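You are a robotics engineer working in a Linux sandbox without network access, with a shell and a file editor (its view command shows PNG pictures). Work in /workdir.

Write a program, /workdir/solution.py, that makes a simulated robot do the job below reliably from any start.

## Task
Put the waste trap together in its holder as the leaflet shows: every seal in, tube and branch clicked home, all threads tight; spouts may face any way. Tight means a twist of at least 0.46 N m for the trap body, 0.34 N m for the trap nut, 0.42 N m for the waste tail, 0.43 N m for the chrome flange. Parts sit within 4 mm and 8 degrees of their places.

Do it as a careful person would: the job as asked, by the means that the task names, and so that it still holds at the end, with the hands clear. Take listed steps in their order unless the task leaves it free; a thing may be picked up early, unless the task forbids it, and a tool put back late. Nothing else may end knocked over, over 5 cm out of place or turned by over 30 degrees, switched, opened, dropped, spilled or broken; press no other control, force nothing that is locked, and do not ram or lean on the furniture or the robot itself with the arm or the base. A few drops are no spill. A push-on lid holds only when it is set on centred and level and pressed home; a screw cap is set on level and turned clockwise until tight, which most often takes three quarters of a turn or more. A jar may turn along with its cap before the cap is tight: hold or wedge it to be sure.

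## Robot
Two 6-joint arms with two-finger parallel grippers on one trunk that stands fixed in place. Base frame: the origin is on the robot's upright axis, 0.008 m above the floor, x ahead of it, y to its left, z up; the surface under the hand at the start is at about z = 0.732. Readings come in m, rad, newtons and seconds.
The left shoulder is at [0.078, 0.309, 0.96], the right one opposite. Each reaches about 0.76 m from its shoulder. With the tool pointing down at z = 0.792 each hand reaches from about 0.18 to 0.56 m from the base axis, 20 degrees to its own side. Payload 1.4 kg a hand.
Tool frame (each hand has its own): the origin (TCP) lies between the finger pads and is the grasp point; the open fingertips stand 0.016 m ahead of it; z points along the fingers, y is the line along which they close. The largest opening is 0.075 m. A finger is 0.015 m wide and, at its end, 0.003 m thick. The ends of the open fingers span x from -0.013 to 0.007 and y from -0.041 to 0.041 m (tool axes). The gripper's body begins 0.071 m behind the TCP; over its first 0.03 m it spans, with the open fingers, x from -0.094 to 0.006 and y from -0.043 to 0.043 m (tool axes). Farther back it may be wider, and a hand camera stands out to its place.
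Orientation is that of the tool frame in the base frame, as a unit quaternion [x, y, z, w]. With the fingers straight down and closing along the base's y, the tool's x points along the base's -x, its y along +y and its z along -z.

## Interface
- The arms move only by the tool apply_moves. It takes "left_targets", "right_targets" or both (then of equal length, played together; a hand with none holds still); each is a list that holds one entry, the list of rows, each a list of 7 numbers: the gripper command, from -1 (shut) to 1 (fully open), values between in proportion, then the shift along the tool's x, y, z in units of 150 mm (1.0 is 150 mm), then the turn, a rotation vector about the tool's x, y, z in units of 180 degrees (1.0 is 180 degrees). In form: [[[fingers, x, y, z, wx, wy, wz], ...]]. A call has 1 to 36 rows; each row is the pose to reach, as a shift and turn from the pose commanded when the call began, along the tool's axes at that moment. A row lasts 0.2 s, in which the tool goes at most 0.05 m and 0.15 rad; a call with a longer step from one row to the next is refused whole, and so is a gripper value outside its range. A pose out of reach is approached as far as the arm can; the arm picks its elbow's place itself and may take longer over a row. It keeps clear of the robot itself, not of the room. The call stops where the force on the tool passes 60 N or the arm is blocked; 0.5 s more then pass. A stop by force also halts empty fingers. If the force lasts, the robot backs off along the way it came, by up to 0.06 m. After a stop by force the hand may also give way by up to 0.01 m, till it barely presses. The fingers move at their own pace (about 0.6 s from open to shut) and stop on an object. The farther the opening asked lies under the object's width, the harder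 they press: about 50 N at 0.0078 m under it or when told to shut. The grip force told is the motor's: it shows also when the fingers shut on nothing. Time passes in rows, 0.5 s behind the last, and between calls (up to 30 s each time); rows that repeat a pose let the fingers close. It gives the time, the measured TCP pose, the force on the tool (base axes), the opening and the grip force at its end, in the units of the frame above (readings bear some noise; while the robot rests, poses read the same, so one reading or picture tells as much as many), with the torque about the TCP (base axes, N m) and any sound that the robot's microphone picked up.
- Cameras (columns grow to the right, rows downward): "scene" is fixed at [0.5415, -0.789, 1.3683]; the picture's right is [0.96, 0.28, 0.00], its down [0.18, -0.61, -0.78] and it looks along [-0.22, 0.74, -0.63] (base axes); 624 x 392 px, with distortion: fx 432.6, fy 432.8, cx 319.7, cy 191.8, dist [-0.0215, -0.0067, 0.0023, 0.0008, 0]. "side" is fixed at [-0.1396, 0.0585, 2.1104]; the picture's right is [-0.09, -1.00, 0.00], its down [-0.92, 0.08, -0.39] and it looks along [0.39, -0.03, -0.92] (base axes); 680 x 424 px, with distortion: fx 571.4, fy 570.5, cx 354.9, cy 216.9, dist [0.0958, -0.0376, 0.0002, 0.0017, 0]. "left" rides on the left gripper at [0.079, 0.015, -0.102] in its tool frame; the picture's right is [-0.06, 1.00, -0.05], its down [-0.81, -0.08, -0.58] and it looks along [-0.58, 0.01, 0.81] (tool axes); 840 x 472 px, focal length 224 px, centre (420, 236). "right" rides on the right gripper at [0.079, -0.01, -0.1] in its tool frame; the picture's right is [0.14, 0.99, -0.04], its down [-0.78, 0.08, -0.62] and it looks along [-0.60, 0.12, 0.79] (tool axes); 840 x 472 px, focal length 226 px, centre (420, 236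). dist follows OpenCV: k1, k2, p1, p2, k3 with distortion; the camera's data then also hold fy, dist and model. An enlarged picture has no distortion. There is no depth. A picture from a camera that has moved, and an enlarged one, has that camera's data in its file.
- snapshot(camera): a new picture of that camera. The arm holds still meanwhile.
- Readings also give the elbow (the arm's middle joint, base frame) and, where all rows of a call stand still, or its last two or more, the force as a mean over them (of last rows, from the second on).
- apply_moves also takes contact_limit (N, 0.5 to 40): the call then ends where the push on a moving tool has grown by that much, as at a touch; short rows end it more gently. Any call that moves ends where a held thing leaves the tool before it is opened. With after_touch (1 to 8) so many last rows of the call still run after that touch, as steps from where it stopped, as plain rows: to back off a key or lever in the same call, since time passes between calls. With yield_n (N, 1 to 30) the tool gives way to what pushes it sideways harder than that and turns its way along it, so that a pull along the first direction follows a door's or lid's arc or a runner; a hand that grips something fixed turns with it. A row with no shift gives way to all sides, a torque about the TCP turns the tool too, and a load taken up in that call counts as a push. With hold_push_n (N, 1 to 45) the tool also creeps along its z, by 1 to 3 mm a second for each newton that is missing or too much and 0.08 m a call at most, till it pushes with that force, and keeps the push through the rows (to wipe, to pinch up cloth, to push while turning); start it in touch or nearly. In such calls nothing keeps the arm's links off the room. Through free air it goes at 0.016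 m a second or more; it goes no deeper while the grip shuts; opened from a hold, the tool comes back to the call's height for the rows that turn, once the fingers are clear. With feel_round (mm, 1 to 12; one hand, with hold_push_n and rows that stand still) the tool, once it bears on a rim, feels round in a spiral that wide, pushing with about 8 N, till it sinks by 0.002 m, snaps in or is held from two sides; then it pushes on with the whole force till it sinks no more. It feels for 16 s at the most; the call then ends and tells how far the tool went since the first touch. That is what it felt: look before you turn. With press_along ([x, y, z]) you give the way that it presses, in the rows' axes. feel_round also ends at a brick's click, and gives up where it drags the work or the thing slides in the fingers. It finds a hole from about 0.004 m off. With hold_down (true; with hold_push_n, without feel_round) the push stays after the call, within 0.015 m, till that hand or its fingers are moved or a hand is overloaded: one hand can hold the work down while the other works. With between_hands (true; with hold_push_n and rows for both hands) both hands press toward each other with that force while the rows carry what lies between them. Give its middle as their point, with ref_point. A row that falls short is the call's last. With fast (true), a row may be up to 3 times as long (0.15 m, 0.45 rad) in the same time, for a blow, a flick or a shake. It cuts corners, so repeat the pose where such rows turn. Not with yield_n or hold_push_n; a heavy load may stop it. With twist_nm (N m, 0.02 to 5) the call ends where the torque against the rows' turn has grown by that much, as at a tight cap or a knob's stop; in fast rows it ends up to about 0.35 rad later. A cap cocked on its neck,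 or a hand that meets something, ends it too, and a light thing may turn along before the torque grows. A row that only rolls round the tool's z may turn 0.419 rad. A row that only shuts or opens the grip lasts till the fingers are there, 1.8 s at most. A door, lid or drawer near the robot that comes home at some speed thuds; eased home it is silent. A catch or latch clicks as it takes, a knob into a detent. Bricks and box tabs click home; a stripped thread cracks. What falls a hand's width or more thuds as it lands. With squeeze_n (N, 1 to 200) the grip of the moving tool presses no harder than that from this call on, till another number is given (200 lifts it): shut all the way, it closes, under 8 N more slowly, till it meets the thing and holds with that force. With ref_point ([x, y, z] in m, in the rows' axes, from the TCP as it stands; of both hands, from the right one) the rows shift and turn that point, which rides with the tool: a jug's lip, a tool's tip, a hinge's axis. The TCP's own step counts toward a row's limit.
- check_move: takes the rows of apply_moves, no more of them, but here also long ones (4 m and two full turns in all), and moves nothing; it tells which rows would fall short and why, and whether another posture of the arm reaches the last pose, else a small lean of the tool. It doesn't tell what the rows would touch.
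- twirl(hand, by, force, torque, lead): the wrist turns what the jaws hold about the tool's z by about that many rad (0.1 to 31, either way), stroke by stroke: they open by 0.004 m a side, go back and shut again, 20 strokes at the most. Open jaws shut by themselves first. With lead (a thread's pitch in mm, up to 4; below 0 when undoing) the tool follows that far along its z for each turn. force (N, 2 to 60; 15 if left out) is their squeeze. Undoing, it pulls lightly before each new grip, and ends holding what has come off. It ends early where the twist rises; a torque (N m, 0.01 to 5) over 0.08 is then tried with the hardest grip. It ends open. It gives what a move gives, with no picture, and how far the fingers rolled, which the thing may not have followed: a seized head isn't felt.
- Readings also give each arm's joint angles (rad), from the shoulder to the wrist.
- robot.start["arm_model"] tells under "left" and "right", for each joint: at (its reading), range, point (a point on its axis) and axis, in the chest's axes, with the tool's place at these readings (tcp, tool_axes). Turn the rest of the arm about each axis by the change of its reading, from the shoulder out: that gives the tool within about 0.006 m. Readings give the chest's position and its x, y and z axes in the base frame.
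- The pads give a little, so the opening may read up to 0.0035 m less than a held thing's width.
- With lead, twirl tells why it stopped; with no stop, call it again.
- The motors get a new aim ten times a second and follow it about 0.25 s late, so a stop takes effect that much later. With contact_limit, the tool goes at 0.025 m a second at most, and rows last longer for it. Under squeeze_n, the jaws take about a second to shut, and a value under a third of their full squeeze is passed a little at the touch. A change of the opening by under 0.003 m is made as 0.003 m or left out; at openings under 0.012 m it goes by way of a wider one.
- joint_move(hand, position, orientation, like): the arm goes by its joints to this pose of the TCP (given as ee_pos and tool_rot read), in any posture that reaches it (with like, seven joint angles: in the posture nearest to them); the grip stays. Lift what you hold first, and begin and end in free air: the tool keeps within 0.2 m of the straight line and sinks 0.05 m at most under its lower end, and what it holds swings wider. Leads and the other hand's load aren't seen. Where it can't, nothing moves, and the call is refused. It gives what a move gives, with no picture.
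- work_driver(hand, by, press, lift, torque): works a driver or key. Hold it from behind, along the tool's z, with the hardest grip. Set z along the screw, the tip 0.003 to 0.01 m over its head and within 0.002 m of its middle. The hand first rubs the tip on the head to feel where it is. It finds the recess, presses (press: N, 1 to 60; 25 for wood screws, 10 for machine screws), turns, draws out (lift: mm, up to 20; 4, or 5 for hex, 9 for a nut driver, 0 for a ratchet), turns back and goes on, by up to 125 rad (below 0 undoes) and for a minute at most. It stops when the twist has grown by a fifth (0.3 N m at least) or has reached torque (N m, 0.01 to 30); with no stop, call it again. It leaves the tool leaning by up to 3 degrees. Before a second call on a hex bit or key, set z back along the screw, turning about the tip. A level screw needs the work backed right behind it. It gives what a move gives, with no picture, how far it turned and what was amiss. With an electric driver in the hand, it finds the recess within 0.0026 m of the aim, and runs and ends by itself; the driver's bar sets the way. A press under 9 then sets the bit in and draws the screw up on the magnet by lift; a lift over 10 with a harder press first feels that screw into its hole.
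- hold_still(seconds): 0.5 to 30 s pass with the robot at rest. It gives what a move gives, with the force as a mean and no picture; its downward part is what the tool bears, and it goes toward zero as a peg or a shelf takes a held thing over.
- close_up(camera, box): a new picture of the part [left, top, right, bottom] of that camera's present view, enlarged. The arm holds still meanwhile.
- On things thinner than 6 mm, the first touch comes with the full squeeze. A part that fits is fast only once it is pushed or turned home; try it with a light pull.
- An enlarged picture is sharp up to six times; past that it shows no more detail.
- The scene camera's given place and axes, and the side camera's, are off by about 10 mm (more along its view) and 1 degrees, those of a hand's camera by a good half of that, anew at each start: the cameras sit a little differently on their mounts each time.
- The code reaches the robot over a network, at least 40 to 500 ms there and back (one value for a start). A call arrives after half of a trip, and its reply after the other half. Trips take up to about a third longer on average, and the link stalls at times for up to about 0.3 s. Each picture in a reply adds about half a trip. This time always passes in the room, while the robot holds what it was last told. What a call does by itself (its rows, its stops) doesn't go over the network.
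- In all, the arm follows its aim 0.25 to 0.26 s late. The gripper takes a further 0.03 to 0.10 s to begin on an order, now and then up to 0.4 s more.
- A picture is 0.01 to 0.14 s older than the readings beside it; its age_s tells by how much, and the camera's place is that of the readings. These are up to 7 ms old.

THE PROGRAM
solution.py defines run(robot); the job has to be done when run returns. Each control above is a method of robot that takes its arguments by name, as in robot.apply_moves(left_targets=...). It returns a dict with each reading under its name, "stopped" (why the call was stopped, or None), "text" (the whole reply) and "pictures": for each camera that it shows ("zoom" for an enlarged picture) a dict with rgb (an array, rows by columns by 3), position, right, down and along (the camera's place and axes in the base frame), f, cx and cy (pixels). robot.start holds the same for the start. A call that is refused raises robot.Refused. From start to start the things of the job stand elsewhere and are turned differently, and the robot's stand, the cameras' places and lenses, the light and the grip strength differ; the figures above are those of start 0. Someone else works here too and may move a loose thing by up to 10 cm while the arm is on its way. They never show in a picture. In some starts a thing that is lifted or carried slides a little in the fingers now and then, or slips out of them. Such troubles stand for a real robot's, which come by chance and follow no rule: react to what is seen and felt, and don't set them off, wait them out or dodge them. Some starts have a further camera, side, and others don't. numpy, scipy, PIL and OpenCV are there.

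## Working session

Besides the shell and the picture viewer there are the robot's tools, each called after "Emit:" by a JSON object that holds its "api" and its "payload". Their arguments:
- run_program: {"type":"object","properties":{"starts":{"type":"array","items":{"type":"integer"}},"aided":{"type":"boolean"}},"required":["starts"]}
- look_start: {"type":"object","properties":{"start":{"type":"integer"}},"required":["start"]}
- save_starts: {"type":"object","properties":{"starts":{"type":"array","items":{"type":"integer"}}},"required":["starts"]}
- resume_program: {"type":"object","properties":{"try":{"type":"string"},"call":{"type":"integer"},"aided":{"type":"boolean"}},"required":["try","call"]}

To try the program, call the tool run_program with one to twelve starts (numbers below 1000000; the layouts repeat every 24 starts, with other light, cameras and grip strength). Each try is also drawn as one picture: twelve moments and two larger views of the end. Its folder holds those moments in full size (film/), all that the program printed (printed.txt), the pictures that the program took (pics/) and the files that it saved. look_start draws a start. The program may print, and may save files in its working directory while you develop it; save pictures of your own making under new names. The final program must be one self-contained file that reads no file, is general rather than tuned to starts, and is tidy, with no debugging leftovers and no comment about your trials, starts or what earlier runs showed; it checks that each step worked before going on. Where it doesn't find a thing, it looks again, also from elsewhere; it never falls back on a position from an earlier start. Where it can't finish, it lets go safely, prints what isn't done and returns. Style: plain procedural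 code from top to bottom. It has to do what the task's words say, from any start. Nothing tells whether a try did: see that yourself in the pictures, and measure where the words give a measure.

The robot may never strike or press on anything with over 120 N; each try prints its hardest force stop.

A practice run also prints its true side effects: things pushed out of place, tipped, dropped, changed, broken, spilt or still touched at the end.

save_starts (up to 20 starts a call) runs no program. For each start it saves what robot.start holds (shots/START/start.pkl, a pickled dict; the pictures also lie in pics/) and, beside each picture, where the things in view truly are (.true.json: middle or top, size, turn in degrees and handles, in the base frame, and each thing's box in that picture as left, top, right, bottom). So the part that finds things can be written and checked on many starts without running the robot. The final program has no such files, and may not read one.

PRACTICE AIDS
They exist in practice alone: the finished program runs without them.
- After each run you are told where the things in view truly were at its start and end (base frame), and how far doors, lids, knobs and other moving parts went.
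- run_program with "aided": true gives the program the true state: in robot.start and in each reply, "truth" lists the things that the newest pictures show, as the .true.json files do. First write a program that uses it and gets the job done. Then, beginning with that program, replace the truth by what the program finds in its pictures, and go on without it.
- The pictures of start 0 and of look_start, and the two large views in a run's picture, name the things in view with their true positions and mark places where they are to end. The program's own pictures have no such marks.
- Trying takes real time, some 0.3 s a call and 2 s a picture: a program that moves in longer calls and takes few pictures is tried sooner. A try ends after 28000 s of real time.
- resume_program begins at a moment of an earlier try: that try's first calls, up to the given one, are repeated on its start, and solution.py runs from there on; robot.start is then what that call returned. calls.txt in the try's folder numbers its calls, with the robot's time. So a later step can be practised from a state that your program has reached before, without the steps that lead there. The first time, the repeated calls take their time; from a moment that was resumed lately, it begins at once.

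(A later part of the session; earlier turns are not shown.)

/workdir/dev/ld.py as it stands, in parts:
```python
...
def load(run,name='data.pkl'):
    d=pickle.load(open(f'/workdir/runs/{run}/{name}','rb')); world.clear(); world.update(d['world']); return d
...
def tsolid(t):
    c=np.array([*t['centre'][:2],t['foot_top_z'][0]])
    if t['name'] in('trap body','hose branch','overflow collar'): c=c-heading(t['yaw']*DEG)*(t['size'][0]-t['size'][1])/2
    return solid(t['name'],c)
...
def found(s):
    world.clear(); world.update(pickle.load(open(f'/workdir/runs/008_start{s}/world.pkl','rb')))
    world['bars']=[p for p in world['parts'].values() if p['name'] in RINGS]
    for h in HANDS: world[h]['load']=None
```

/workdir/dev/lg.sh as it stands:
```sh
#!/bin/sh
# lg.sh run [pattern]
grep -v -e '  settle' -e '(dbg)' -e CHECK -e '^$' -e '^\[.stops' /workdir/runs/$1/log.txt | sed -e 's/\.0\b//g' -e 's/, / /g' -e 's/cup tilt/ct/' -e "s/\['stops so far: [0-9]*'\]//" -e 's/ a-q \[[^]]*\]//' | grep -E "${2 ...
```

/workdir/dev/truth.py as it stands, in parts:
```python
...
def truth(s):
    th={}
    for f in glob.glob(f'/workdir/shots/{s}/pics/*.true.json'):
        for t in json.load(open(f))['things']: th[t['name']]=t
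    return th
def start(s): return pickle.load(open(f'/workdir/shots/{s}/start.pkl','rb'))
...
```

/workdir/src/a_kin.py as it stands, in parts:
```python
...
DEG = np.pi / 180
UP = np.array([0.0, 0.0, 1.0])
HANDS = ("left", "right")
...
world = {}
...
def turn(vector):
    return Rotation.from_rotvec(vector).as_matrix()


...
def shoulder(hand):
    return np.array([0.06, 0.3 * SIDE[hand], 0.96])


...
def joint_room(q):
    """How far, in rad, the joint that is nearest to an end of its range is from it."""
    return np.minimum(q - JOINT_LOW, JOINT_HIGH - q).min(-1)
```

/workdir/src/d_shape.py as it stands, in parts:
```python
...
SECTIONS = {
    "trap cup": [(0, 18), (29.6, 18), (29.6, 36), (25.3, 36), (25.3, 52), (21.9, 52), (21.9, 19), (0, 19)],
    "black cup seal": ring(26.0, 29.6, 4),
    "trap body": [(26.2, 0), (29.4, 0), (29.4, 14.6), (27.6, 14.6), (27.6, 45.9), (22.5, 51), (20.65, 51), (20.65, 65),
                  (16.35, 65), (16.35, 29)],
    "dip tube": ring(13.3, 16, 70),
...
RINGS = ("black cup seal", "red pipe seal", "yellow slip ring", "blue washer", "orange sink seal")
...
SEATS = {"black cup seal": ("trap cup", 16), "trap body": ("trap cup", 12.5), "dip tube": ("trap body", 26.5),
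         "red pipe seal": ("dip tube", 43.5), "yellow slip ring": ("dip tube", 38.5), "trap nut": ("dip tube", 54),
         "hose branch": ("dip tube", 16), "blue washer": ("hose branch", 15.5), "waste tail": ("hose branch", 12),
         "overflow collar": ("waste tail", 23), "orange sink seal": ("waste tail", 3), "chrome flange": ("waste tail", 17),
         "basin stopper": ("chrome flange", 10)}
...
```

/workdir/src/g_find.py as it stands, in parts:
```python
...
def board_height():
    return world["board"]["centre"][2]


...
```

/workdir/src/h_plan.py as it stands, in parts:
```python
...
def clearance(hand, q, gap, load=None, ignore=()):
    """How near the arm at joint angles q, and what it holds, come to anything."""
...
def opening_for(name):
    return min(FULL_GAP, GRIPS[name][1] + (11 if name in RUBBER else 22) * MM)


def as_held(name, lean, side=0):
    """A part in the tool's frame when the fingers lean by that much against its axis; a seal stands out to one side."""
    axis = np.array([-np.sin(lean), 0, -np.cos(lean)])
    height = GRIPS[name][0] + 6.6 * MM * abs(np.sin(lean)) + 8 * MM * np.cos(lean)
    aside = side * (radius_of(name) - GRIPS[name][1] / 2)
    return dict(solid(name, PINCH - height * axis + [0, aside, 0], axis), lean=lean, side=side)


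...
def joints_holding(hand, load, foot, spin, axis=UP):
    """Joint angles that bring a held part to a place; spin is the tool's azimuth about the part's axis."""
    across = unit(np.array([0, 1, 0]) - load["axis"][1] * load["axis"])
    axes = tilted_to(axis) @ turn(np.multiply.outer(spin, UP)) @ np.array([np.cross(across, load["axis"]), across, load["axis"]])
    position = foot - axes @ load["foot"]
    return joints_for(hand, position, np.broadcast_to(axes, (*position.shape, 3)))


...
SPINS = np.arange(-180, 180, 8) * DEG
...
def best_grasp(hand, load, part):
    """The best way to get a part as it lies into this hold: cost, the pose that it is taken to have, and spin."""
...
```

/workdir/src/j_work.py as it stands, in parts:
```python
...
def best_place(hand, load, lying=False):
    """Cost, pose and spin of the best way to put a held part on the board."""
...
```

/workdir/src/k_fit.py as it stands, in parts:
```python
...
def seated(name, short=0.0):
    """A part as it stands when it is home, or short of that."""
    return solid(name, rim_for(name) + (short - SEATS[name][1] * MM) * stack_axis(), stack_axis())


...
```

View /workdir/start0/pics/000_scene.png

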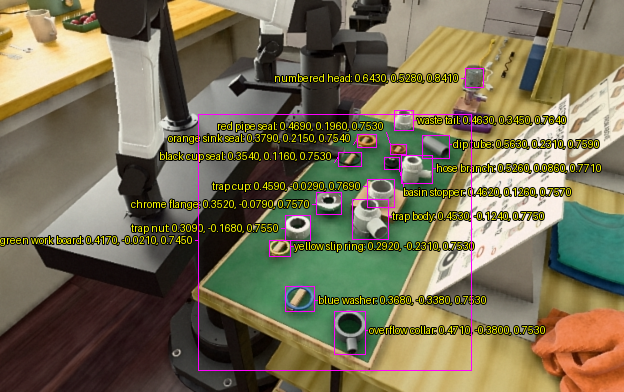

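```bash
cd /workdir && ls runs | tail -30 && sh dev/lg.sh 028_start0 'RESULT|ERR|PICK|picked|joint|hook|lift|home' 150 | head -70; cat dev/mock.py dev/t11.py dev/t13.py; df -h . | tail -1; du -sh runs
```

```text
015_start0
016_start0
017_start0
017_start1
017_start2
018_start0
019_start1
020_start0
021_start0
022_start0
023_start0
024_start0
025_start0
025_start1
025_start2
025_start3
025_start5
026_start0
026_start3
027_start0
027_start1
027_start2
027_start3
027_start5
028_start0
028_start1
028_start2
028_start3
028_start5
029_start1
#2 PICK black cup seal right lean 20 -1 t 4
#9 picked gap 1.9 off [-2.8 0.1 0.7] [1 1.7 -0.3]
#11 joint [-3.4 -6.1 35] F [-2 -1.1 -0.1] axis [0.7 -0.3] TRUE [0 -8 86] tilt 6 ct 0
#15 joint [-2 -2.4 4.8] F [-0.6 -0.4 0] axis [1.6 -0.8] TRUE [1 -3 55] tilt 8 ct 0
#17 joint [0.6 -2.4 5] F [-0.7 -1.1 0.7] axis [1.6 -0.8] TRUE [3 -2 56] tilt 8 ct 0
#20 joint [-0.1 -3.4 -1.7] F [-0.7 -1 0.7] axis [1.2 -1] TRUE [3 -3 49] tilt 8 ct 0
#22 joint [0.1 -1.7 -1.3] F [-1.5 -2.2 1.3] axis [0.5 0.2] TRUE [1 0 50] tilt 4 ct 2
  hook near -0.9
#25 joint [0.1 -1.7 -1.3] F [-1.2 -0.4 2.8] axis [0.4 0.3] TRUE [1 0 50] tilt 4 ct 2
#27 lift 14 [3 -1] total 22.7 level 0.40 TRUE [1 -1 48] tilt 7
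RESULT black cup seal [1 -1 48] tilt 7 depth 4 guess 16 t 32 17:15:24
#27 PICK trap body right lean 20 0 t 32
#38 picked gap 40 off [1.4 0 -0.2] [-0.4 -0.1 0.2]
#40 joint [-4.2 -0.5 25.8] F [-0.9 -1.2 -0.9] axis [0.9 -0.3] TRUE [-7 -6 78] tilt 8 ct 0
#43 joint [-2.9 0.7 9] F [-0.6 -0.9 -0.4] axis [0.7 0.1] TRUE [-6 -4 61] tilt 7 ct 0
#45 joint [-4.1 0.6 -2.2] F [1.3 0.8 0.2] axis [0.6 -0.1] TRUE [-7 -5 51] tilt 8 ct 0
#47 joint [-3.2 0.8 -2.4] F [-0.3 -0.6 0.8] axis [0.7 -0.1] TRUE [-6 -4 50] tilt 8 ct 0
#49 joint [0.3 0.3 -5.6] F [0.2 -0.1 2] axis [0.7 -0.2] TRUE [1 -0 47] tilt 2 ct 0
  home? trap body [0.1 0.5 -1.9] share 0.67 colour 0.95 TRUE [1 0 39] tilt 0
RESULT trap body [0.9 0.1 39.5] tilt 0 depth 12.5 guess 12 t 149 17:19:06
#76 PICK dip tube left lean -55 0 t 149
#88 picked gap 30.8 off [3.3 -0.6 0.7] [0.1 1.2 0.2]
#97 PICK dip tube right lean 25 0 t 185
#104 picked gap 31.3 off [-0.3 0.7 -0.2] [0.3 -2 -0.1]
#106 joint [3.9 0.8 26.6] F [1.4 0.3 -0.1] axis [0.3 -0.3] TRUE [-4 -2 131] tilt 166 ct 0
#108 joint [3.9 0.2 5.5] F [0.1 1.1 0.5] axis [0.2 -0.4] TRUE [-5 -3 109] tilt 165 ct 0
#111 joint [3 0.3 0.6] F [1.2 0.1 0.5] axis [0.3 -0.4] TRUE [-5 -3 104] tilt 166 ct 0
#113 joint [-0.4 0 -1.1] F [1.4 1.1 0.2] axis [-0 -0.6] TRUE [-7 -5 103] tilt 166 ct 0
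#115 joint [-0.5 -0 -6.7] F [-1 -0.3 -0.8] axis [0.3 -0.4] TRUE [-1 0 98] tilt 178 ct 0
ERR the dip tube did not go home
RESULT dip tube [1 0 78] tilt 180 depth 26.5 guess 30 t 229 17:21:50
#131 PICK red pipe seal left lean 30 1 t 229
#147 picked gap 2.7 off [-1.3 -0.5 -0.1] [2.8 -3.6 -1.4]
#149 joint [-0.1 -0 29.4] F [-1 0.9 -0.3] axis [1.1 0.3] TRUE [1 1 177] tilt 10 ct 0
#155 joint [0.3 1.9 5.1] F [1.4 -0.6 -0.3] axis [0.7 0.7] TRUE [2 2 153] tilt 11 ct 0
#157 joint [-0.6 2.1 -0.7] F [-1.1 1 0.2] axis [0.8 0.5] TRUE [2 3 147] tilt 11 ct 0
#159 joint [1.9 0.8 -0.9] F [1.4 -0.6 1.5] axis [0.3 0.1] TRUE [2 0 147] tilt 3 ct 0
  hook near -2.3
#162 joint [1.9 1.1 -1] F [-2.5 1.8 2.1] axis [0.3 0.1] TRUE [2 0 147] tilt 3 ct 0
#164 lift 43 [0 2] total 18.8 level 0.37 TRUE [1 1 147] tilt 4
RESULT red pipe seal [1 1 146.5] tilt 4 depth 1.5 guess 43.499999999999986 t 277 17:22:50
#164 PICK yellow slip ring right lean 25 0 t 277
#177 picked gap 37.8 off [-0.3 -0.1 1.1] [-0.6 -0.1 0.3]
#179 joint [-7.7 -2.7 13.8] F [-0.8 -0.9 0.2] axis [0.7 -0.1] TRUE [-5 -7 161] tilt 9 ct 0
#184 joint [-4.4 1.2 7.4] F [0.2 0.4 0.4] axis [0.6 -0.2] TRUE [-5 -1 155] tilt 12 ct 0
#186 joint [-3.2 1.1 7.1] F [0.5 0 0.3] axis [0.5 -0.3] TRUE [-5 -1 155] tilt 12 ct 0
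#188 joint [-3.9 0.5 1.4] F [-1 -1.1 1.7] axis [0.3 -0.5] TRUE [-4 -3 148] tilt 12 ct 0
#190 joint [-0.4 0.3 -1.4] F [-2.7 -0.4 3.4] axis [0 -1] TRUE [-1 -1 147] tilt 13 ct 1
#192 joint [0.9 0.2 -1.5] F [-0.3 -0.3 4.1] axis [1 -0.5] TRUE [5 2 147] tilt 2 ct 4
#199 joint [5.1 -1.1 8.1] F [1 -0.2 -0.3] axis [0.3 -0.6] TRUE [2 0 157] tilt 12 ct 0
#204 joint [-5 -1.4 8.4] F [0 -0.7 0.1] axis [0.4 -0.3] TRUE [-5 -5 156] tilt 13 ct 0
#207 joint [-1.7 -0.1 8.7] F [0.7 -0.3 0.3] axis [0.6 -0.3] TRUE [-4 -3 158] tilt 13 ct 0
#213 joint [-6.2 -0 -1.8] F [0.7 -0.8 0.1] axis [1.2 0.2] TRUE [-6 -4 146] tilt 12 ct 0
#215 joint [-0.7 0.5 -2.6] F [-0.8 0.3 2.9] axis [0.5 -0] TRUE [-1 0 145] tilt 13 ct 0
#217 joint [1.2 0.6 -1.5] F [1.2 0.7 5.4] axis [2.1 0.4] TRUE [3 2 147] tilt 1 ct 2
#225 joint [-0.2 1.4 7.8] F [1.1 0.4 0.3] axis [2.2 0.2] TRUE [-1 0 157] tilt 11 ct 0
#230 joint [-3.1 -0.7 9.5] F [-0.4 0.1 -0.6] axis [1.9 0.3] TRUE [-2 -3 157] tilt 10 ct 0
#236 joint [-2.5 0.7 -2] F [-0.5 0 6] axis [2.6 0.5] TRUE [-2 -1 146] tilt 11 ct 0
#238 joint [-0 0.8 -3.3] F [-1.5 -0.1 1.9] axis [2.4 0.3] TRUE [1 0 146] tilt 12 ct 1
#240 joint [-0.1 -0.1 -15.4] F [1.6 1.5 2.6] axis [2 -0] TRUE [1 -1 134] tilt 3 ct 0
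#244 lift 4 [-3 -3] total 7.1 level 0.39 TRUE [-1 1 111] tilt 4
RESULT yellow slip ring [-1 1 111] tilt 4 depth 37 guess 38.499999999999986 t 368 17:26:13
#244 PICK trap nut right lean 25 0 t 368
#254 picked gap 50 off [0.7 -0.1 1.4] [-0.8 -0.3 0.4]
#256 joint [-9.9 0 35.1] F [-0.9 -1.6 0.3] axis [1.4 1.1] TRUE [-8 -3 163] tilt 9 ct 0
#261 joint [-0.6 1.1 29] F [1 0.3 -0.3] axis [1.6 1] TRUE [-1 3 158] tilt 10 ct 0
#266 joint [-5.9 -0 10.3] F [0.8 -0.5 0.2] axis [1.9 1.3] TRUE [-1 0 137] tilt 12 ct 0
#271 joint [-8.9 0.3 -0.4] F [-0.5 -0.5 -0.2] axis [2.1 1.1] TRUE [-5 -2 126] tilt 11 ct 0
#275 joint [-4.7 1.2 7.5] F [-0.7 0.1 -1.5] axis [2.5 1.4] TRUE [-1 2 134] tilt 12 ct 0
#280 joint [-4.4 -0.2 -2.3] F [0.9 0 -0.8] axis [1 0.2] TRUE [-2 -1 124] tilt 11 ct 0
# offline smoke test: perfect kinematics, vision stubbed.  mock.py start
exec(open('/workdir/dev/ld.py').read())
os.makedirs('/tmp/mock',exist_ok=True); os.chdir('/tmp/mock')
class Robot:
    class Refused(Exception): pass
    def __init__(s):
        s.pose={h:list(arm_at(h,world[h]['aim'])[:2]) for h in HANDS}; s.gap={h:.05 for h in HANDS}; s.t=0; s.turned=0; s.pics=0; s.n=0; s.name=None
    def reply(s,**k):
        r=dict(time_s=s.t,stopped=None,text='sound: a click',pictures={},truth=[dict(name='trap cup',centre=[0,0,0],foot_top_z=[0,0],tilt=0,yaw=0)])
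        for h in HANDS:
            r.update({h+'_ee_pos':s.pose[h][0],h+'_tool_rot':Rotation.from_matrix(s.pose[h][1]).as_quat(),h+'_ft_force':[0,0,2],h+'_ft_torque':[0,0,1.0*(s.turned>15)],h+'_gripper_force':0,
                      h+'_finger_gap':max(s.gap[h],GRIPS[s.name][1]-.001 if s.name else 0)})
        s.n+=1; return dict(r,**k)
    def apply_moves(s,**k):
        for h in HANDS:
            if h+'_targets' in k:
                rows=np.array(k[h+'_targets'][0]); assert 1<=len(rows)<=36 and np.isfinite(rows).all() and np.abs(rows[:,0]).max()<=1+1e-12,rows
                p0,R0=s.pose[h]; p,R=p0,R0
                for r in rows:
                    p1,R1=p0+R0@r[1:4]*.15,R0@turn(r[4:]*np.pi)
                    assert np.linalg.norm(p1-p)<=.05 and np.linalg.norm(turn_vector(R1@R.T))<=.15,(np.linalg.norm(p1-p),np.linalg.norm(turn_vector(R1@R.T)))
                    if 'twist_nm' in k: s.turned-=turn_vector(R1@R.T)[2]
                    p,R=p1,R1
                s.pose[h]=[p,R]; s.gap[h]=(rows[-1,0]+1)/2*.075; s.t+=.2*len(rows)+.7
        return s.reply()
    def pic(s,h):
        p,R=s.pose[h]; place,frame=world[h]['mount']; A=R@frame; s.pics+=1; s.t+=.3
        return dict(rgb=np.zeros((472,840,3),np.uint8),f=224,cx=420,cy=236,position=p+R@place,right=A[:,0],down=A[:,1],along=A[:,2])
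    def snapshot(s,camera): return s.reply(pictures={camera:s.pic(camera)})
    def close_up(s,camera,box): return s.reply(pictures={'zoom':s.pic(camera)})
    def hold_still(s,seconds): s.t+=seconds; return s.reply()
def measure(parts,view,others=(),*a,**k): group_edges(parts,view,others); return parts,.9
def refine(parts,views,others=(),*a,**k): return parts,.9
_cs=colour_share
def colour_share(*a): _cs(*a); return 1.
_rl=ring_lift
def ring_lift(*a): _rl(*a); DBG["k"]=DBG.get("k",0)+1; return (9*(DBG["k"]%2),)*2
JOINT_LAG=JOINT_LAG*1e-3; JOINT_DROOP=JOINT_DROOP*0; JOINT_PLAY=JOINT_PLAY*0
exec(open('/workdir/dev/dbg.py').read()); DBG.update(max=3000,verbose=0)
for s in map(int,sys.argv[1:]):
    found(s); world.update(fitted=['trap cup'],missing=set())
    for h in HANDS: world[h].update(lead=0.,play=0.,aim=park_joints(h))
    R=world['robot']=Robot(); world['reply']=R.reply(); DBG['calls']=0; out=[]
    for name in SEATS:
        R.name,R.turned=name,0; t0,n0,p0,c0=R.t,R.n,R.pics,time.process_time()
        try: fit(name)
        except RuntimeError as e: print('ERR',e); world['parts'][name]=seated(name)
        world['fitted'].append(name); out.append('%s %ds %dc %dp cpu%d'%(name.split()[0],R.t-t0,R.n-n0,R.pics-p0,time.process_time()-c0))
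    print(s,'total',int(R.t),R.n,R.pics,out)
exec(open('/workdir/dev/ld.py').read())
for s in map(int,sys.argv[1:]):
    found(s); world['fitted']=['trap cup']; out=[]; t0=time.time()
    for name in SEATS:
        p=world['parts'][name]; c,h,l=plan_fitting(p); o='%s %.1f'%(name.split()[0 if name in RINGS else -1][:4],c)+(' %s%d'%(h[0],round(l['lean']/DEG)) if c<np.inf else '')
        if c<np.inf and name in TIGHT: o+=' r%d'%(np.ptp(spin_range(h,l))/DEG)
        if c>=6:
            t=time.time(); c,h,l=plan_relay(p); o+=' RELAY %.1f'%c+(' %s%d'%(h[0],round(l['lean']/DEG)) if c<np.inf else '')+' (%.0fs)'%(time.time()-t)
        out.append(o); world['parts'][name]=seated(name); world['fitted'].append(name)
    print(s,'%.0fs'%(time.time()-t0),' | '.join(out))
# ring estimator on saved pictures: t13.py cols scale run:n,n ...
exec(open('/workdir/dev/ld.py').read())
ims=[];lab=[]
def tp(T,name):
    return (np.array(T[name]['centre'])-height_of(name)/2*UP)/MM
for a in sys.argv[3:]:
    run,ns=a.split(':'); s=run.split('start')[1]
    world.clear(); world.update(pickle.load(open(f'/workdir/dev/sv/{s}.pkl','rb'))[1])
    for n in ns.split(','):
        key=n.lstrip('0123456789'); n=int(n[:len(n)-len(key)])
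        D=[pickle.load(open(f,'rb')) for f in sorted(glob.glob(f'/workdir/runs/{run}/m/{n:03d}_*.pkl'),key=lambda f:int(f.split('_')[-1][:-4]))]
        v=unpack(D[0]['view']); name=next(r for r in RINGS if r.startswith(key)) if key else D[0]['before'][0]['name']
        st=[d for d in D if any(p['name']==SEATS[name][0] for p in d['after'])]
        for d in st[:1]: world['parts'].update({p['name']:p for p in d['after']})
        guess=solid(name,rim_for(name)-3*MM*UP) if key else D[0]['before'][0]
        t=time.process_time(); p,sc=locate_ring(guess,v,bool(st)); t=time.process_time()-t
        oth=[q for q in st[0]['after'] if q['name']!=name] if st else []
        (p2,),sh=refine([p],[v],oth,1*MM,2*DEG,reaches=(0.8,0.5,0.4))
        T=D[0]['truth']; base=SEATS[name][0]; rim=rim_for(name) if st else guess['foot']
        f=lambda p:'%s %2.0f'%(np.round((p['foot']-rim)/MM,1),np.arccos(p['axis'][2])/DEG)
        print(run,n,name[:5],f(p),'%.2f'%sc,'|',f(p2),'%.2f'%sh,'| T',np.round(tp(T,name)-tp(T,base)-height_of(base)/MM*UP) if st else '',T[name]['tilt'],'%.1fs'%t)
        im=draw(v,[p2],oth,col=(0,255,255)); c=np.int32(project(v,p['foot'])); im=np.pad(im,((200,200),(200,200),(0,0)))[c[1]+50:c[1]+350,c[0]:c[0]+400]
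        ims.append(im); lab.append('%s:%d'%(run,n))
mont('/workdir/dev/a.png',ims,int(sys.argv[1]),float(sys.argv[2]),lab)
/dev/vda        252G  3.3G   78G   5% /
1.7G	runs
```

```bash
cd /workdir && grep -l "waste tail" runs/028*/log.txt; for r in $(grep -l "PICK waste tail" runs/028*/log.txt | cut -d/ -f2); do sh dev/lg.sh $r . 150 | sed -n '/PICK blue/,$p' | head -50; done; cat dev/ld.py
```

```text
runs/028_start5/log.txt
#298 PICK blue washer right lean 50 0 t 526
#306 picked gap 49 off [4 -0.3 -5.8] [-0 -0.3 0.1]
#308 joint [-5.6 1.5 27.3] F [-0.7 -0.9 -1.1] axis [-0.1 -0.1] TRUE [-5 -1 215] tilt 10 ct 0
#312 joint [-3 0.3 6.8] F [0.1 0.2 -0.7] axis [-0.4 -0.4] TRUE [-2 0 195] tilt 12 ct 0
#316 joint [-4.9 0.1 0.3] F [0.2 0.2 0.2] axis [0.2 -0.4] TRUE [-2 -1 188] tilt 12 ct 0
#318 joint [-1.2 -0.3 -6] F [-1.6 -1 -0.7] axis [-0.4 -0.5] TRUE [0 1 182] tilt 11 ct 0
#320 joint [-1.5 -0.2 -14.5] F [1.4 0.6 -0.2] axis [-1.2 -1] TRUE [-3 -1 173] tilt 1 ct 0
#321 slid r p [-5.3 -1.6 185.1] F [1.4 0.3 0.9] Tz 0 g 48.8 52.1  
    TRUE [-3 1 174] tilt 2 ct 0
#324 lift 0 [0 0] total 14 level 0.38 TRUE [-1 0 172] tilt 0
RESULT blue washer [-1 0 172] tilt 0 depth 16 guess 15 t 561 17:31:24
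#324 PICK waste tail left lean 40 0 t 561
#341 picked gap 37.4 off [2.1 -0.3 3.4] [-1.2 -0.9 1]
#343 joint [-21.1 2.4 10.1] F [2.6 -1.9 0.7] axis [-1.1 0.3] TRUE [-21 11 198] tilt 5 ct 0
#350 joint [-5.6 1.6 6.6] F [0.1 0.5 -1] axis [-1.1 0.6] TRUE [-9 4 195] tilt 9 ct 0
#355 joint [-15.4 1.2 -1.3] F [-0.5 -0.7 0.1] axis [-0.9 -0] TRUE [-17 6 187] tilt 7 ct 0
#361 joint [-4.6 1.7 8.8] F [-0.7 -0.2 1] axis [-0.9 0.5] TRUE [-7 4 197] tilt 9 ct 0
#367 joint [-6 0.1 -0.6] F [-1.2 0.8 -1.6] axis [-1 0.8] TRUE [-9 3 187] tilt 11 ct 0
#369 joint [-6.2 0.4 -2.4] F [-0.5 0.2 3.1] axis [0.1 0.3] TRUE [-7 2 185] tilt 11 ct 1
#371 joint [0.3 0.1 -5.5] F [1.8 -0.1 3.8] axis [-0.3 0.1] TRUE [1 -1 187] tilt 3 ct 3
#379 joint [-0.4 4.3 15.5] F [-0.1 0.7 -1] axis [-0.8 0.5] TRUE [-3 5 203] tilt 10 ct 0
#384 joint [-11.3 -0.8 -0.4] F [-1.2 -0.5 0.1] axis [-1 0.9] TRUE [-14 4 187] tilt 7 ct 0
#390 joint [-5.6 -0.4 5] F [-0.1 -0.2 -1.1] axis [-1.1 0.8] TRUE [-10 3 193] tilt 11 ct 0
#395 joint [-1.5 0.3 -2.7] F [-0.1 0 0.2] axis [-2.5 1.7] TRUE [-8 4 184] tilt 10 ct 0
#397 joint [-0.4 0.1 -3] F [-1.5 1.4 2] axis [-1.2 0.9] TRUE [-4 2 185] tilt 10 ct 0
#399 joint [2.8 -0.2 -7.7] F [1.5 -0.2 3.7] axis [-1.6 1.8] TRUE [0 1 183] tilt 1 ct 0
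#400 slid l p [-11.2 12.5 222.1] F [0.9 -0.1 5.1] Tz -0.02 g 37.2 51.8  
    TRUE [-3 4 182] tilt 2 ct 1
  stroke -21..-73 turned 51 twist -0.01 [2.1 -1 5.3] 37.2  
  stroke 27..-73 turned 152 twist -0.02 [-2.7 0.3 2.2] 36.8  
  stroke 27..-73 turned 253 twist 0.02 [-0.4 -0.6 1.8] 38.8  
  stroke 27..-72 turned 352 twist -0.00 [2.1 -0.3 0.3] 0  
ERR the waste tail did not go home
RESULT waste tail [39 11 179] tilt 18 depth 4 guess 11 t 700 17:37:34
import glob,pickle,sys,os
for _f in sorted(glob.glob('/workdir/src/[a-y]_*.py')): exec(compile(open(_f).read(),_f,'exec'))
np.set_printoptions(precision=3,suppress=True,linewidth=200)
def load(run,name='data.pkl'):
    d=pickle.load(open(f'/workdir/runs/{run}/{name}','rb')); world.clear(); world.update(d['world']); return d
def mont(out,ims,cols,sc=1,labels=None):
    ims=[cv2.resize(i,None,fx=sc,fy=sc,interpolation=cv2.INTER_AREA) for i in ims]
    H=max(i.shape[0] for i in ims);W=max(i.shape[1] for i in ims)
    g=np.zeros((-(-len(ims)//cols)*H,cols*W,3),np.uint8)
    for k,i in enumerate(ims):
        y,x=k//cols*H,k%cols*W; g[y:y+i.shape[0],x:x+i.shape[1]]=i
        cv2.putText(g,str(labels[k] if labels else k),(x+3,y+14),0,.45,(255,0,255),1)
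    cv2.imwrite(out,g[:,:,::-1])
def draw(view,parts,others=(),im=None,col=(255,0,0),rad=1):
    im=view['rgb'].copy() if im is None else im
    P,_=group_edges(parts,view,others)
    for u in project(view,P): cv2.circle(im,(int(round(u[0]*16)),int(round(u[1]*16))),rad*16 if rad else 6,col,-1,cv2.LINE_AA,4)
    return im
def tsolid(t):
    c=np.array([*t['centre'][:2],t['foot_top_z'][0]])
    if t['name'] in('trap body','hose branch','overflow collar'): c=c-heading(t['yaw']*DEG)*(t['size'][0]-t['size'][1])/2
    return solid(t['name'],c)
def unpack(v):
    if v['rgb'].ndim<3: v['rgb']=cv2.imdecode(v['rgb'],1)
    return v
sys.path.insert(0,'/workdir/dev'); import truth as TR, time
def survey_data(s):
    d=load(f'008_start{s}'); f=pickle.load(open(f'/workdir/runs/008_start{s}/fit.pkl','rb'))
    for h in HANDS: world[h]['fit']=f[h]
    T=TR.truth(s); T.update(d['truth'])
    return [locate_camera(unpack(v)) for v in d['views']],T
def rigid(A,B,scale=False):
    a,b=A.mean(0),B.mean(0); U,S,Vt=np.linalg.svd((B-b).T@(A-a)); D=np.eye(len(a)); D[-1,-1]=np.linalg.det(U@Vt); R=U@D@Vt
    k=(S*np.diag(D)).sum()/((A-a)**2).sum() if scale else 1
    return k*R,b-k*R@a
def top_map(views,parts,area=None):
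    area=world['board']['area'] if area is None else area; z=board_height()+.014
    w=view_weights(views,area,z)**2; w/=w.sum(0)+1e-6; im=np.uint8(sum(a[...,None]*from_above(v,v['rgb'],area,z) for v,a in zip(views,w)))
    u=lambda p:tuple(int(x) for x in np.round((p[:2]-area[0])/CELL)[::-1])
    for p in parts:
        if abs(p['axis'][2])>.7: cv2.circle(im,u(p['foot']),int(radius_of(p['name'])/CELL)+2,(255,0,255),1)
        else: cv2.line(im,u(p['foot']),u(p['foot']+p['axis']*height_of(p['name'])),(255,0,0),2)
        if p['spout'].any(): cv2.line(im,u(p['foot']),u(p['foot']+.05*p['spout']),(255,0,0),2)
        if 'bar' in p: cv2.line(im,u(p['foot']-.035*p['bar']),u(p['foot']+.035*p['bar']),(255,0,0),1)
        cv2.putText(im,p['name'].split()[0 if p['name'] in RINGS else -1][:4]+'%.0f'%(100*p.get('score',0)),u(middle_of(p)+[.045,-.035,0]),0,.5,(255,255,0),1)
    return im
def found(s):
    world.clear(); world.update(pickle.load(open(f'/workdir/runs/008_start{s}/world.pkl','rb')))
    world['bars']=[p for p in world['parts'].values() if p['name'] in RINGS]
    for h in HANDS: world[h]['load']=None
```

```bash
cd /workdir && (python3 dev/t11.py 0 1 2 3 4 5 > /tmp/a.txt & python3 dev/t11.py 6 7 8 9 10 11 > /tmp/b.txt; wait; cat /tmp/a.txt /tmp/b.txt)
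```

```text
0 4s blac 0.2 r20 | body 0.1 r20 r180 | tube inf RELAY 1.3 l-55 (2s) | red 1.7 l30 | yell 0.2 r25 | nut 0.0 r25 r180 | bran 0.2 l35 | blue 0.1 r25 | tail 0.5 l35 r100 | coll 0.1 r30 | oran 0.7 r35 | flan 0.0 r35 r130 | stop 0.1 r35
1 3s blac 0.2 r30 | body 0.0 r35 r100 | tube inf RELAY 1.2 l-40 (1s) | red 3.2 l50 | yell 0.2 r35 | nut 0.0 r40 r110 | bran 0.1 r40 | blue 0.2 r40 | tail 2.8 l55 r60 | coll 0.1 r45 | oran 0.6 r45 | flan 0.3 r45 r80 | stop inf RELAY 0.0 l45 (0s)
2 5s blac 0.2 l15 | body 0.2 l25 r180 | tube inf RELAY 2.0 l-55 (3s) | red 1.5 l30 | yell 0.1 l20 | nut 0.5 r35 r140 | bran 0.0 l25 | blue 0.6 r35 | tail 0.0 l25 r140 | coll 1.7 l25 | oran 0.7 l25 | flan 0.0 l30 r140 | stop 0.1 l30
3 3s blac 0.4 l30 | body 0.1 l35 r100 | tube inf RELAY 0.5 l-45 (2s) | red 1.4 l40 | yell 0.2 l40 | nut 0.2 l45 r119 | bran 0.0 l45 | blue 0.2 l40 | tail 0.0 l45 r90 | coll inf RELAY 0.0 r35 (0s) | oran 4.4 r50 | flan 0.1 l50 r90 | stop 0.1 l50
4 4s blac 0.3 l25 | body 0.5 l40 r140 | tube inf RELAY 7.0 l-45 (2s) | red 1.3 l30 | yell 0.3 l30 | nut 0.0 l30 r130 | bran 0.0 l35 | blue 1.1 r40 | tail 0.3 l45 r119 | coll 1.2 r45 | oran 0.8 l40 | flan 0.0 l40 r100 | stop 0.0 l40
5 5s blac 0.3 l25 | body 0.8 l45 r140 | tube inf RELAY 1.3 l-55 (2s) | red 1.5 l35 | yell 0.2 l35 | nut 0.0 l35 r119 | bran 0.0 l40 | blue 7.1 r50 RELAY 0.6 r35 (1s) | tail 0.0 l40 r100 | coll inf RELAY 0.1 r45 (0s) | oran 0.8 l40 | flan 0.2 l45 r100 | stop 0.0 l45
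6 4s blac 0.3 l25 | body 0.2 l35 r150 | tube inf RELAY 0.4 r-45 (3s) | red 1.5 l30 | yell 0.2 l35 | nut 0.0 l30 r140 | bran 0.0 l35 | blue 1.3 r45 | tail 0.1 l35 r100 | coll 1.5 r50 | oran 0.8 l35 | flan 1.7 r50 r70 | stop 0.0 l40
7 5s blac 0.2 r15 | body 0.0 r20 r180 | tube inf RELAY 0.4 r-45 (3s) | red 1.3 l20 | yell 0.2 r25 | nut 0.0 l25 r180 | bran 0.0 l25 | blue 0.2 r25 | tail 0.0 l30 r130 | coll 0.0 r30 | oran 0.5 r30 | flan 0.3 r30 r119 | stop 0.0 l35
8 4s blac 0.1 r15 | body 0.0 r15 r180 | tube inf RELAY 0.6 l-45 (2s) | red 1.4 r15 | yell 0.4 r30 | nut 0.0 r20 r180 | bran 0.1 r20 | blue 0.1 r20 | tail 1.0 l45 r100 | coll 0.3 r25 | oran 0.5 r25 | flan inf RELAY 0.1 r-5 (1s) | stop 0.0 r30
9 4s blac 0.6 l40 | body 0.0 r40 r90 | tube inf RELAY 0.9 l50 (3s) | red 2.1 l45 | yell 0.2 r40 | nut 0.3 r40 r90 | bran 0.0 r45 | blue 1.0 l45 | tail 0.6 l50 r70 | coll 0.7 r45 | oran 1.2 r45 | flan 1.3 l50 r59 | stop inf RELAY inf (0s)
10 4s blac 0.3 l30 | body 0.7 l45 r130 | tube inf RELAY 2.3 l-45 (3s) | red 1.3 l35 | yell 0.2 l35 | nut 0.0 l35 r110 | bran 0.0 l40 | blue 0.2 l40 | tail 0.0 l45 r100 | coll 2.1 r50 | oran 2.4 r50 | flan 0.4 l45 r90 | stop 0.0 l45
11 4s blac 0.3 l30 | body 0.0 l30 r110 | tube inf RELAY 1.7 l-60 (2s) | red 1.7 l40 | yell 0.2 l35 | nut 0.6 l45 r130 | bran 0.1 l40 | blue 0.2 l35 | tail 0.0 l40 r90 | coll inf RELAY 1.9 r45 (0s) | oran inf RELAY 0.8 r25 (1s) | flan 3.0 l55 r119 | stop 0.1 l45
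```

```bash
cd /workdir && cat dev/truth.py; cat > /tmp/q.py <<'E'
exec(open('/workdir/dev/ld.py').read())
for s in range(24):
    T=TR.truth(s); b=T['green work board']; c=np.array(b['centre']); R=turn(UP*((b['yaw']+45)%90-45)*DEG)
    print(s,'cup',np.round(T['trap cup']['centre'][:2],2),'yaw',round((b['yaw']+45)%90-45),' '.join('%s(%d,%d)'%(n.split()[0 if n in RINGS else -1][:2],*(((tsolid(T[n])['foot']-c)@R)[:2]*100)) for n in SEATS if n in T))
E
python3 /tmp/q.py
```

```text
import json,pickle,glob
import numpy as np
def truth(s):
    th={}
    for f in glob.glob(f'/workdir/shots/{s}/pics/*.true.json'):
        for t in json.load(open(f))['things']: th[t['name']]=t
    return th
def start(s): return pickle.load(open(f'/workdir/shots/{s}/start.pkl','rb'))
NAMES=['trap cup','black cup seal','trap body','dip tube','red pipe seal','yellow slip ring','trap nut','hose branch','blue washer','waste tail','overflow collar','orange sink seal','chrome flange','basin stopper']
0 cup [ 0.46 -0.03] yaw -11 bl(-8,12) bo(4,-8) tu(9,27) re(0,22) ye(-8,-22) nu(-7,-16) br(7,12) bl(1,-32) ta(-2,36) co(11,-33) or(-8,22) fl(-5,-6) st(1,15)
1 cup [ 0.58 -0.08] yaw -8 bl(-8,12) bo(-15,4) tu(16,18) re(0,22) ye(-9,-22) nu(6,-14) br(-12,-8) bl(0,-31) ta(-3,35) co(10,-34) or(-8,22) fl(-15,-30) st(8,34)
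2 cup [0.45 0.06] yaw 13 bl(-9,12) bo(0,-12) tu(5,16) re(-8,-22) ye(0,22) nu(3,-21) br(15,29) bl(0,-31) ta(-1,12) co(12,-6) or(-8,22) fl(-11,3) st(0,28)
3 cup [0.57 0.07] yaw -9 bl(-9,12) bo(0,-15) tu(11,17) re(-8,-23) ye(0,22) nu(-12,-35) br(7,29) bl(-8,22) ta(9,10) co(13,-28) or(1,-31) fl(-7,-4) st(-7,31)
4 cup [0.53 0.07] yaw -8 bl(-8,12) bo(5,-13) tu(11,11) re(-8,-23) ye(0,22) nu(-9,-6) br(4,15) bl(0,-31) ta(-7,-33) co(12,-7) or(-8,22) fl(-14,26) st(6,34)
5 cup [0.56 0.09] yaw 7 bl(-9,12) bo(4,-15) tu(9,21) re(-8,-22) ye(0,22) nu(-9,0) br(2,35) bl(1,-31) ta(14,14) co(11,-29) or(-9,22) fl(-12,-29) st(10,34)
6 cup [0.53 0.08] yaw 7 bl(-8,12) bo(1,-12) tu(-10,3) re(1,22) ye(-9,-22) nu(-6,-14) br(14,27) bl(0,-31) ta(-11,34) co(14,-26) or(-8,22) fl(-12,-36) st(9,11)Traceback (most recent call last):
  File "/tmp/q.py", line 3, in <module>
    T=TR.truth(s); b=T['green work board']; c=np.array(b['centre']); R=turn(UP*((b['yaw']+45)%90-45)*DEG)
                     ~^^^^^^^^^^^^^^^^^^^^
KeyError: 'green work board'
```

```bash
cd /workdir && cat > /tmp/q.py <<'E'
exec(open('/workdir/dev/ld.py').read())
for s in range(7,24):
    T=TR.truth(s); cup=np.array(T['trap cup']['centre']); b=T.get('green work board')
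    d=np.array(T['black cup seal']['centre'])-cup; yaw=np.arctan2(d[1],d[0])-np.arctan2(.12,-.085-.0425)
    R=turn(UP*yaw); c=cup-R[:,0]*.0425
    print(s,'cup',np.round(cup[:2],2),'yaw',round(yaw/DEG),' '.join('%s(%d,%d)'%(n.split()[0 if n in RINGS else -1][:2],*(((tsolid(T[n])['foot']-c)@R)[:2]*100)) for n in SEATS if n in T and n not in RINGS))
found(9); world['fitted']=['trap cup']
for name in list(SEATS)[:-1]: world['parts'][name]=seated(name); world['fitted'].append(name)
p=world['parts']['basin stopper']; print(p['foot'])
for h in HANDS:
  for lean in range(-30,61,15):
    l=as_held('basin stopper',lean*DEG); q=joints_holding(h,l,p['foot'],SPINS); ok=joint_room(q)>.03
    print(h,lean,ok.sum(), np.round(clearance(h,q[ok],opening_for('basin stopper'),None,['basin stopper']).max()*1e3,1) if ok.any() else '')
E
python3 /tmp/q.py
```

```text
Traceback (most recent call last):
  File "/tmp/q.py", line 3, in <module>
    T=TR.truth(s); cup=np.array(T['trap cup']['centre']); b=T.get('green work board')
                                ~^^^^^^^^^^^^
KeyError: 'trap cup'
```

```bash
cd /workdir && sed -i "s/    T=TR.truth(s); cup=/    T=TR.truth(s)\n    if 'trap cup' not in T or 'black cup seal' not in T: print(s,'-'); continue\n    cup=/" /tmp/q.py && python3 /tmp/q.py
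```

```text
7 -
8 cup [ 0.44 -0.09] yaw -8 bo(5,-18) tu(7,36) nu(-8,3) br(-7,-6) ta(0,30) co(18,-28) fl(-13,-30) st(8,14)
9 cup [ 0.58 -0.01] yaw -10 bo(-6,-11) tu(-7,3) nu(-13,-30) br(-13,1) ta(-1,29) co(11,-32) fl(7,12) st(16,27)
10 -
11 cup [0.57 0.08] yaw 7 bo(-10,-6) tu(7,33) nu(0,-19) br(-13,35) ta(12,8) co(15,-30) fl(-9,-32) st(-3,3)
12 -
13 -
14 cup [ 0.51 -0.14] yaw -14 bo(0,-11) tu(0,11) nu(-14,-8) br(7,15) ta(-10,31) co(9,-29) fl(-12,-30) st(12,29)
15 cup [0.5  0.03] yaw -4 bo(0,-18) tu(15,23) nu(-4,-11) br(-11,34) ta(5,31) co(12,-27) fl(-13,-5) st(12,30)
16 cup [0.46 0.06] yaw 1 bo(1,-17) tu(-6,-3) nu(-10,-9) br(-1,35) ta(-8,35) co(14,-8) fl(-15,-32) st(-7,6)
17 cup [ 0.52 -0.04] yaw -15 bo(1,-20) tu(0,13) nu(-8,-13) br(-8,-2) ta(10,35) co(7,-31) fl(-13,-35) st(13,14)
18 cup [ 0.46 -0.06] yaw -4 bo(1,-10) tu(7,33) nu(-15,-33) br(-6,-4) ta(7,22) co(13,-19) fl(-3,-20) st(13,13)
19 -
20 cup [0.53 0.16] yaw 11 bo(-5,-10) tu(5,-7) nu(-11,-11) br(11,33) ta(-14,-28) co(20,-26) fl(1,12) st(-14,36)
21 cup [0.53 0.11] yaw 0 bo(0,-19) tu(3,35) nu(-13,-12) br(-13,28) ta(-9,-1) co(11,-34) fl(-12,-30) st(13,15)
22 cup [0.49 0.07] yaw 7 bo(0,-22) tu(9,20) nu(-11,1) br(14,32) ta(2,31) co(13,3) fl(-1,-11) st(13,12)
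23 cup [0.55 0.06] yaw -3 bo(-11,-5) tu(-15,34) nu(-6,-12) br(3,-7) ta(13,14) co(9,-35) fl(-13,-35) st(3,9)
[0.749 0.224 0.751]
left -30 0 
left -15 0 
left 0 0 
left 15 0 
left 30 0 
left 45 0 
left 60 9 -18.2
right -30 0 
right -15 0 
right 0 0 
right 15 0 
right 30 0 
right 45 0 
right 60 0 
```

```bash
cd /workdir && cat > /tmp/q.py <<'E'
exec(open('/workdir/dev/ld.py').read())
found(9); world['fitted']=['trap cup']
for name in list(SEATS)[:-1]: world['parts'][name]=seated(name); world['fitted'].append(name)
p=world['parts']['basin stopper']; print(p['foot'],world['left']['fit'],board_height())
h='left'
for lean in range(46,61,2):
    l=as_held('basin stopper',lean*DEG); q=joints_holding(h,l,p['foot'],SPINS); i=joint_room(q).argmax()
    print(h,lean,q[i], np.round(clearance(h,q[i],opening_for('basin stopper'),None,['basin stopper'])*1e3,1), best_grasp(h,l,p)[0],best_place(h,l)[0])
E
python3 /tmp/q.py; python3 -c "
import pickle;d=pickle.load(open('/workdir/shots/9/start.pkl','rb'));print([(j['range']) for j in d['arm_model']['left']['joints']] if 'joints' in d['arm_model']['left'] else d['arm_model']['left'])"
```

```text
[0.749 0.224 0.751] [-0.864  0.083 -0.188 -1.936 -1.146  1.573 -2.235  0.801  3.538  0.025 -0.474  0.441  0.133  2.207  2.471] 0.753
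left 46 [ 0.02   1.515  0.24   1.714 -0.747  2.034] 0.4 inf 0.0076831875778072805
left 48 [ 0.027  1.521  0.24   1.736 -0.776  2.059] -2.5 inf 0.026510636807993888
left 50 [-0.117  1.412  0.522  0.335  0.036 -0.03 ] 6.8 inf 0.1252805251467869
left 52 [-0.117  1.352  0.67   0.213  0.037 -0.029] 2.3 1.9332285794074189 0.6243473253291667
left 54 [-0.118  1.312  0.775  0.112  0.039 -0.028] -1.5 3.9502702694811473 3.1565046366431337
left 56 [-0.118  1.284  0.859  0.022  0.04  -0.027] -6.9 inf inf
left 58 [-0.118  1.264  0.93  -0.063  0.041 -0.026] -12.5 inf inf
left 60 [-0.119  1.248  0.99  -0.144  0.042 -0.024] -18.2 inf inf
{'at': [0.26058, 0.20106, 0.00017, 1.59052, 1.35141, 1.58022, 0.25796], 'range': [[-2.58309, 3.01942], [-1.53589, 2.05949], [0.0, 0.0], [0.03491, 3.05433], [-1.53589, 1.53589], [0.03491, 3.10669], [-2.05949, 2.05949]], 'point': [[0.06, 0.3, -0.0409], [0.0793, 0.2948, 0.0], [0.0793, 0.2948, 0.0], [0.1303, 0.2812, 0.2587], [0.3739, 0.2163, 0.2636], [0.412, 0.2062, 0.1895], [0.3739, 0.2167, 0.1543]], 'axis': [[0.0, 0.0, -1.0], [0.2576, 0.9663, 0.0], [0.0, 0.0, 0.0], [0.2576, 0.9663, 0.0], [0.2576, 0.9663, 0.0], [0.9663, -0.2576, -0.0013], [-0.0012, -0.0095, 1.0]], 'slides': [False, False, False, False, False, False, False], 'tcp': [0.33, 0.218, 0.0232], 'tool_axes': [[-1.0, 0.0026, -0.0012], [0.0026, 1.0, 0.0095], [0.0012, 0.0095, -1.0]]}
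```

```bash
cd /workdir && cat > /tmp/q.py <<'E'
exec(open('/workdir/dev/ld.py').read())
for s in range(24):
    T=TR.truth(s)
    if s<12: T.update(pickle.load(open(f'/workdir/runs/008_start{s}/data.pkl','rb'))['truth'])
    D={n:min(np.linalg.norm((tsolid(T[n])['foot']-shoulder(h))[:2]) for h in HANDS) for n in SECTIONS if n in T}
    print(s,len(D),'cup %.3f'%D.get('trap cup',0),' '.join('%s %.3f'%(n.split()[-1],d) for n,d in sorted(D.items(),key=lambda e:-e[1]) if d>.62))
E
python3 /tmp/q.py; ls runs/008_start0
```

```text
0 14 cup 0.482 
1 14 cup 0.563 tube 0.697
2 14 cup 0.456 
3 14 cup 0.565 
4 14 cup 0.521 
5 14 cup 0.545 
6 14 cup 0.518 
7 13 cup 0.000 
8 14 cup 0.436 
9 14 cup 0.594 stopper 0.694
10 13 cup 0.000 
11 14 cup 0.559 collar 0.668
12 13 cup 0.000 collar 0.625
13 13 cup 0.000 tube 0.642
14 14 cup 0.476 stopper 0.627
15 14 cup 0.522 
16 14 cup 0.466 
17 14 cup 0.532 stopper 0.629
18 14 cup 0.460 
19 13 cup 0.000 stopper 0.653
20 14 cup 0.488 collar 0.718
21 14 cup 0.509 
22 14 cup 0.490 
23 14 cup 0.545 
calls.txt
cand.pkl
data.pkl
film
film.png
fit.pkl
printed.txt
ref.pkl
solution.py
world.pkl
```

```bash
cd /workdir && cat runs/029_start1/log.txt | grep TEXT | sed -e 's/^#[0-9]* //' | cut -c1-260 | sort | uniq -c | sort -rn | head -20; grep -n -A3 -B3 "jm" runs/029_start1/log.txt | cut -c1-200 | head -30; sed -n 135,146p runs/029_start1/calls.txt | cut -c1-200
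```

```text
      1 TEXT stopped in row 17 (right hand): the arm was blocked; the commanded pose is now the measured one
      1 TEXT heard: snap
41-#136 block r p [-7.6, -2.0, 141.3] a-q [0.0, 0.0, 0.0, 0.0, 0.0, 0.0] F [-4.2, -0.7, 5.2] Tz 0.0 g 30.7 51.1  stopped in row 17 (right hand): the arm was blocked; the commanded pose is now the meas
42-['chest axes', 'chest position', 'left_ee_pos', 'left_elbow', 'left_finger_gap', 'left_ft_force', 'left_ft_torque', 'left_gripper_force', 'left_joint angles', 'left_mean force', 'left_tool_rot', 'p
43-WIGGLE after block [-0.1, -3.0, 2.1, -3.4, 0.4, 0.3]
44:#142 jm r p [-12.2, -13.0, 203.0] a-q [0.0, 0.1, -0.0, 0.1, 0.1, 0.1] F [-0.8, 0.0, 0.1] Tz 0.03 g 53.6 0.0  
45:WIGGLE after jm [0.1, -0.1, -0.5, 0.2, -0.1, 0.0]
46-CHECKPOINT 144 tube
47-#144 PICK red pipe seal left lean 50 -1 t 242
48-  settle 5 [-0.8, -2.2, 1.9] [2.4, -0.1, -0.2]
135 224.7 s close_up
136 228.8 s apply_moves
137 230.6 s apply_moves
138 232.1 s apply_moves
139 234.6 s apply_moves
140 236.9 s apply_moves
141 237.1 s check_move
142 237.9 s joint_move
143 240.3 s apply_moves
144 242.7 s apply_moves
145 246.4 s apply_moves
146 250.2 s apply_moves
```

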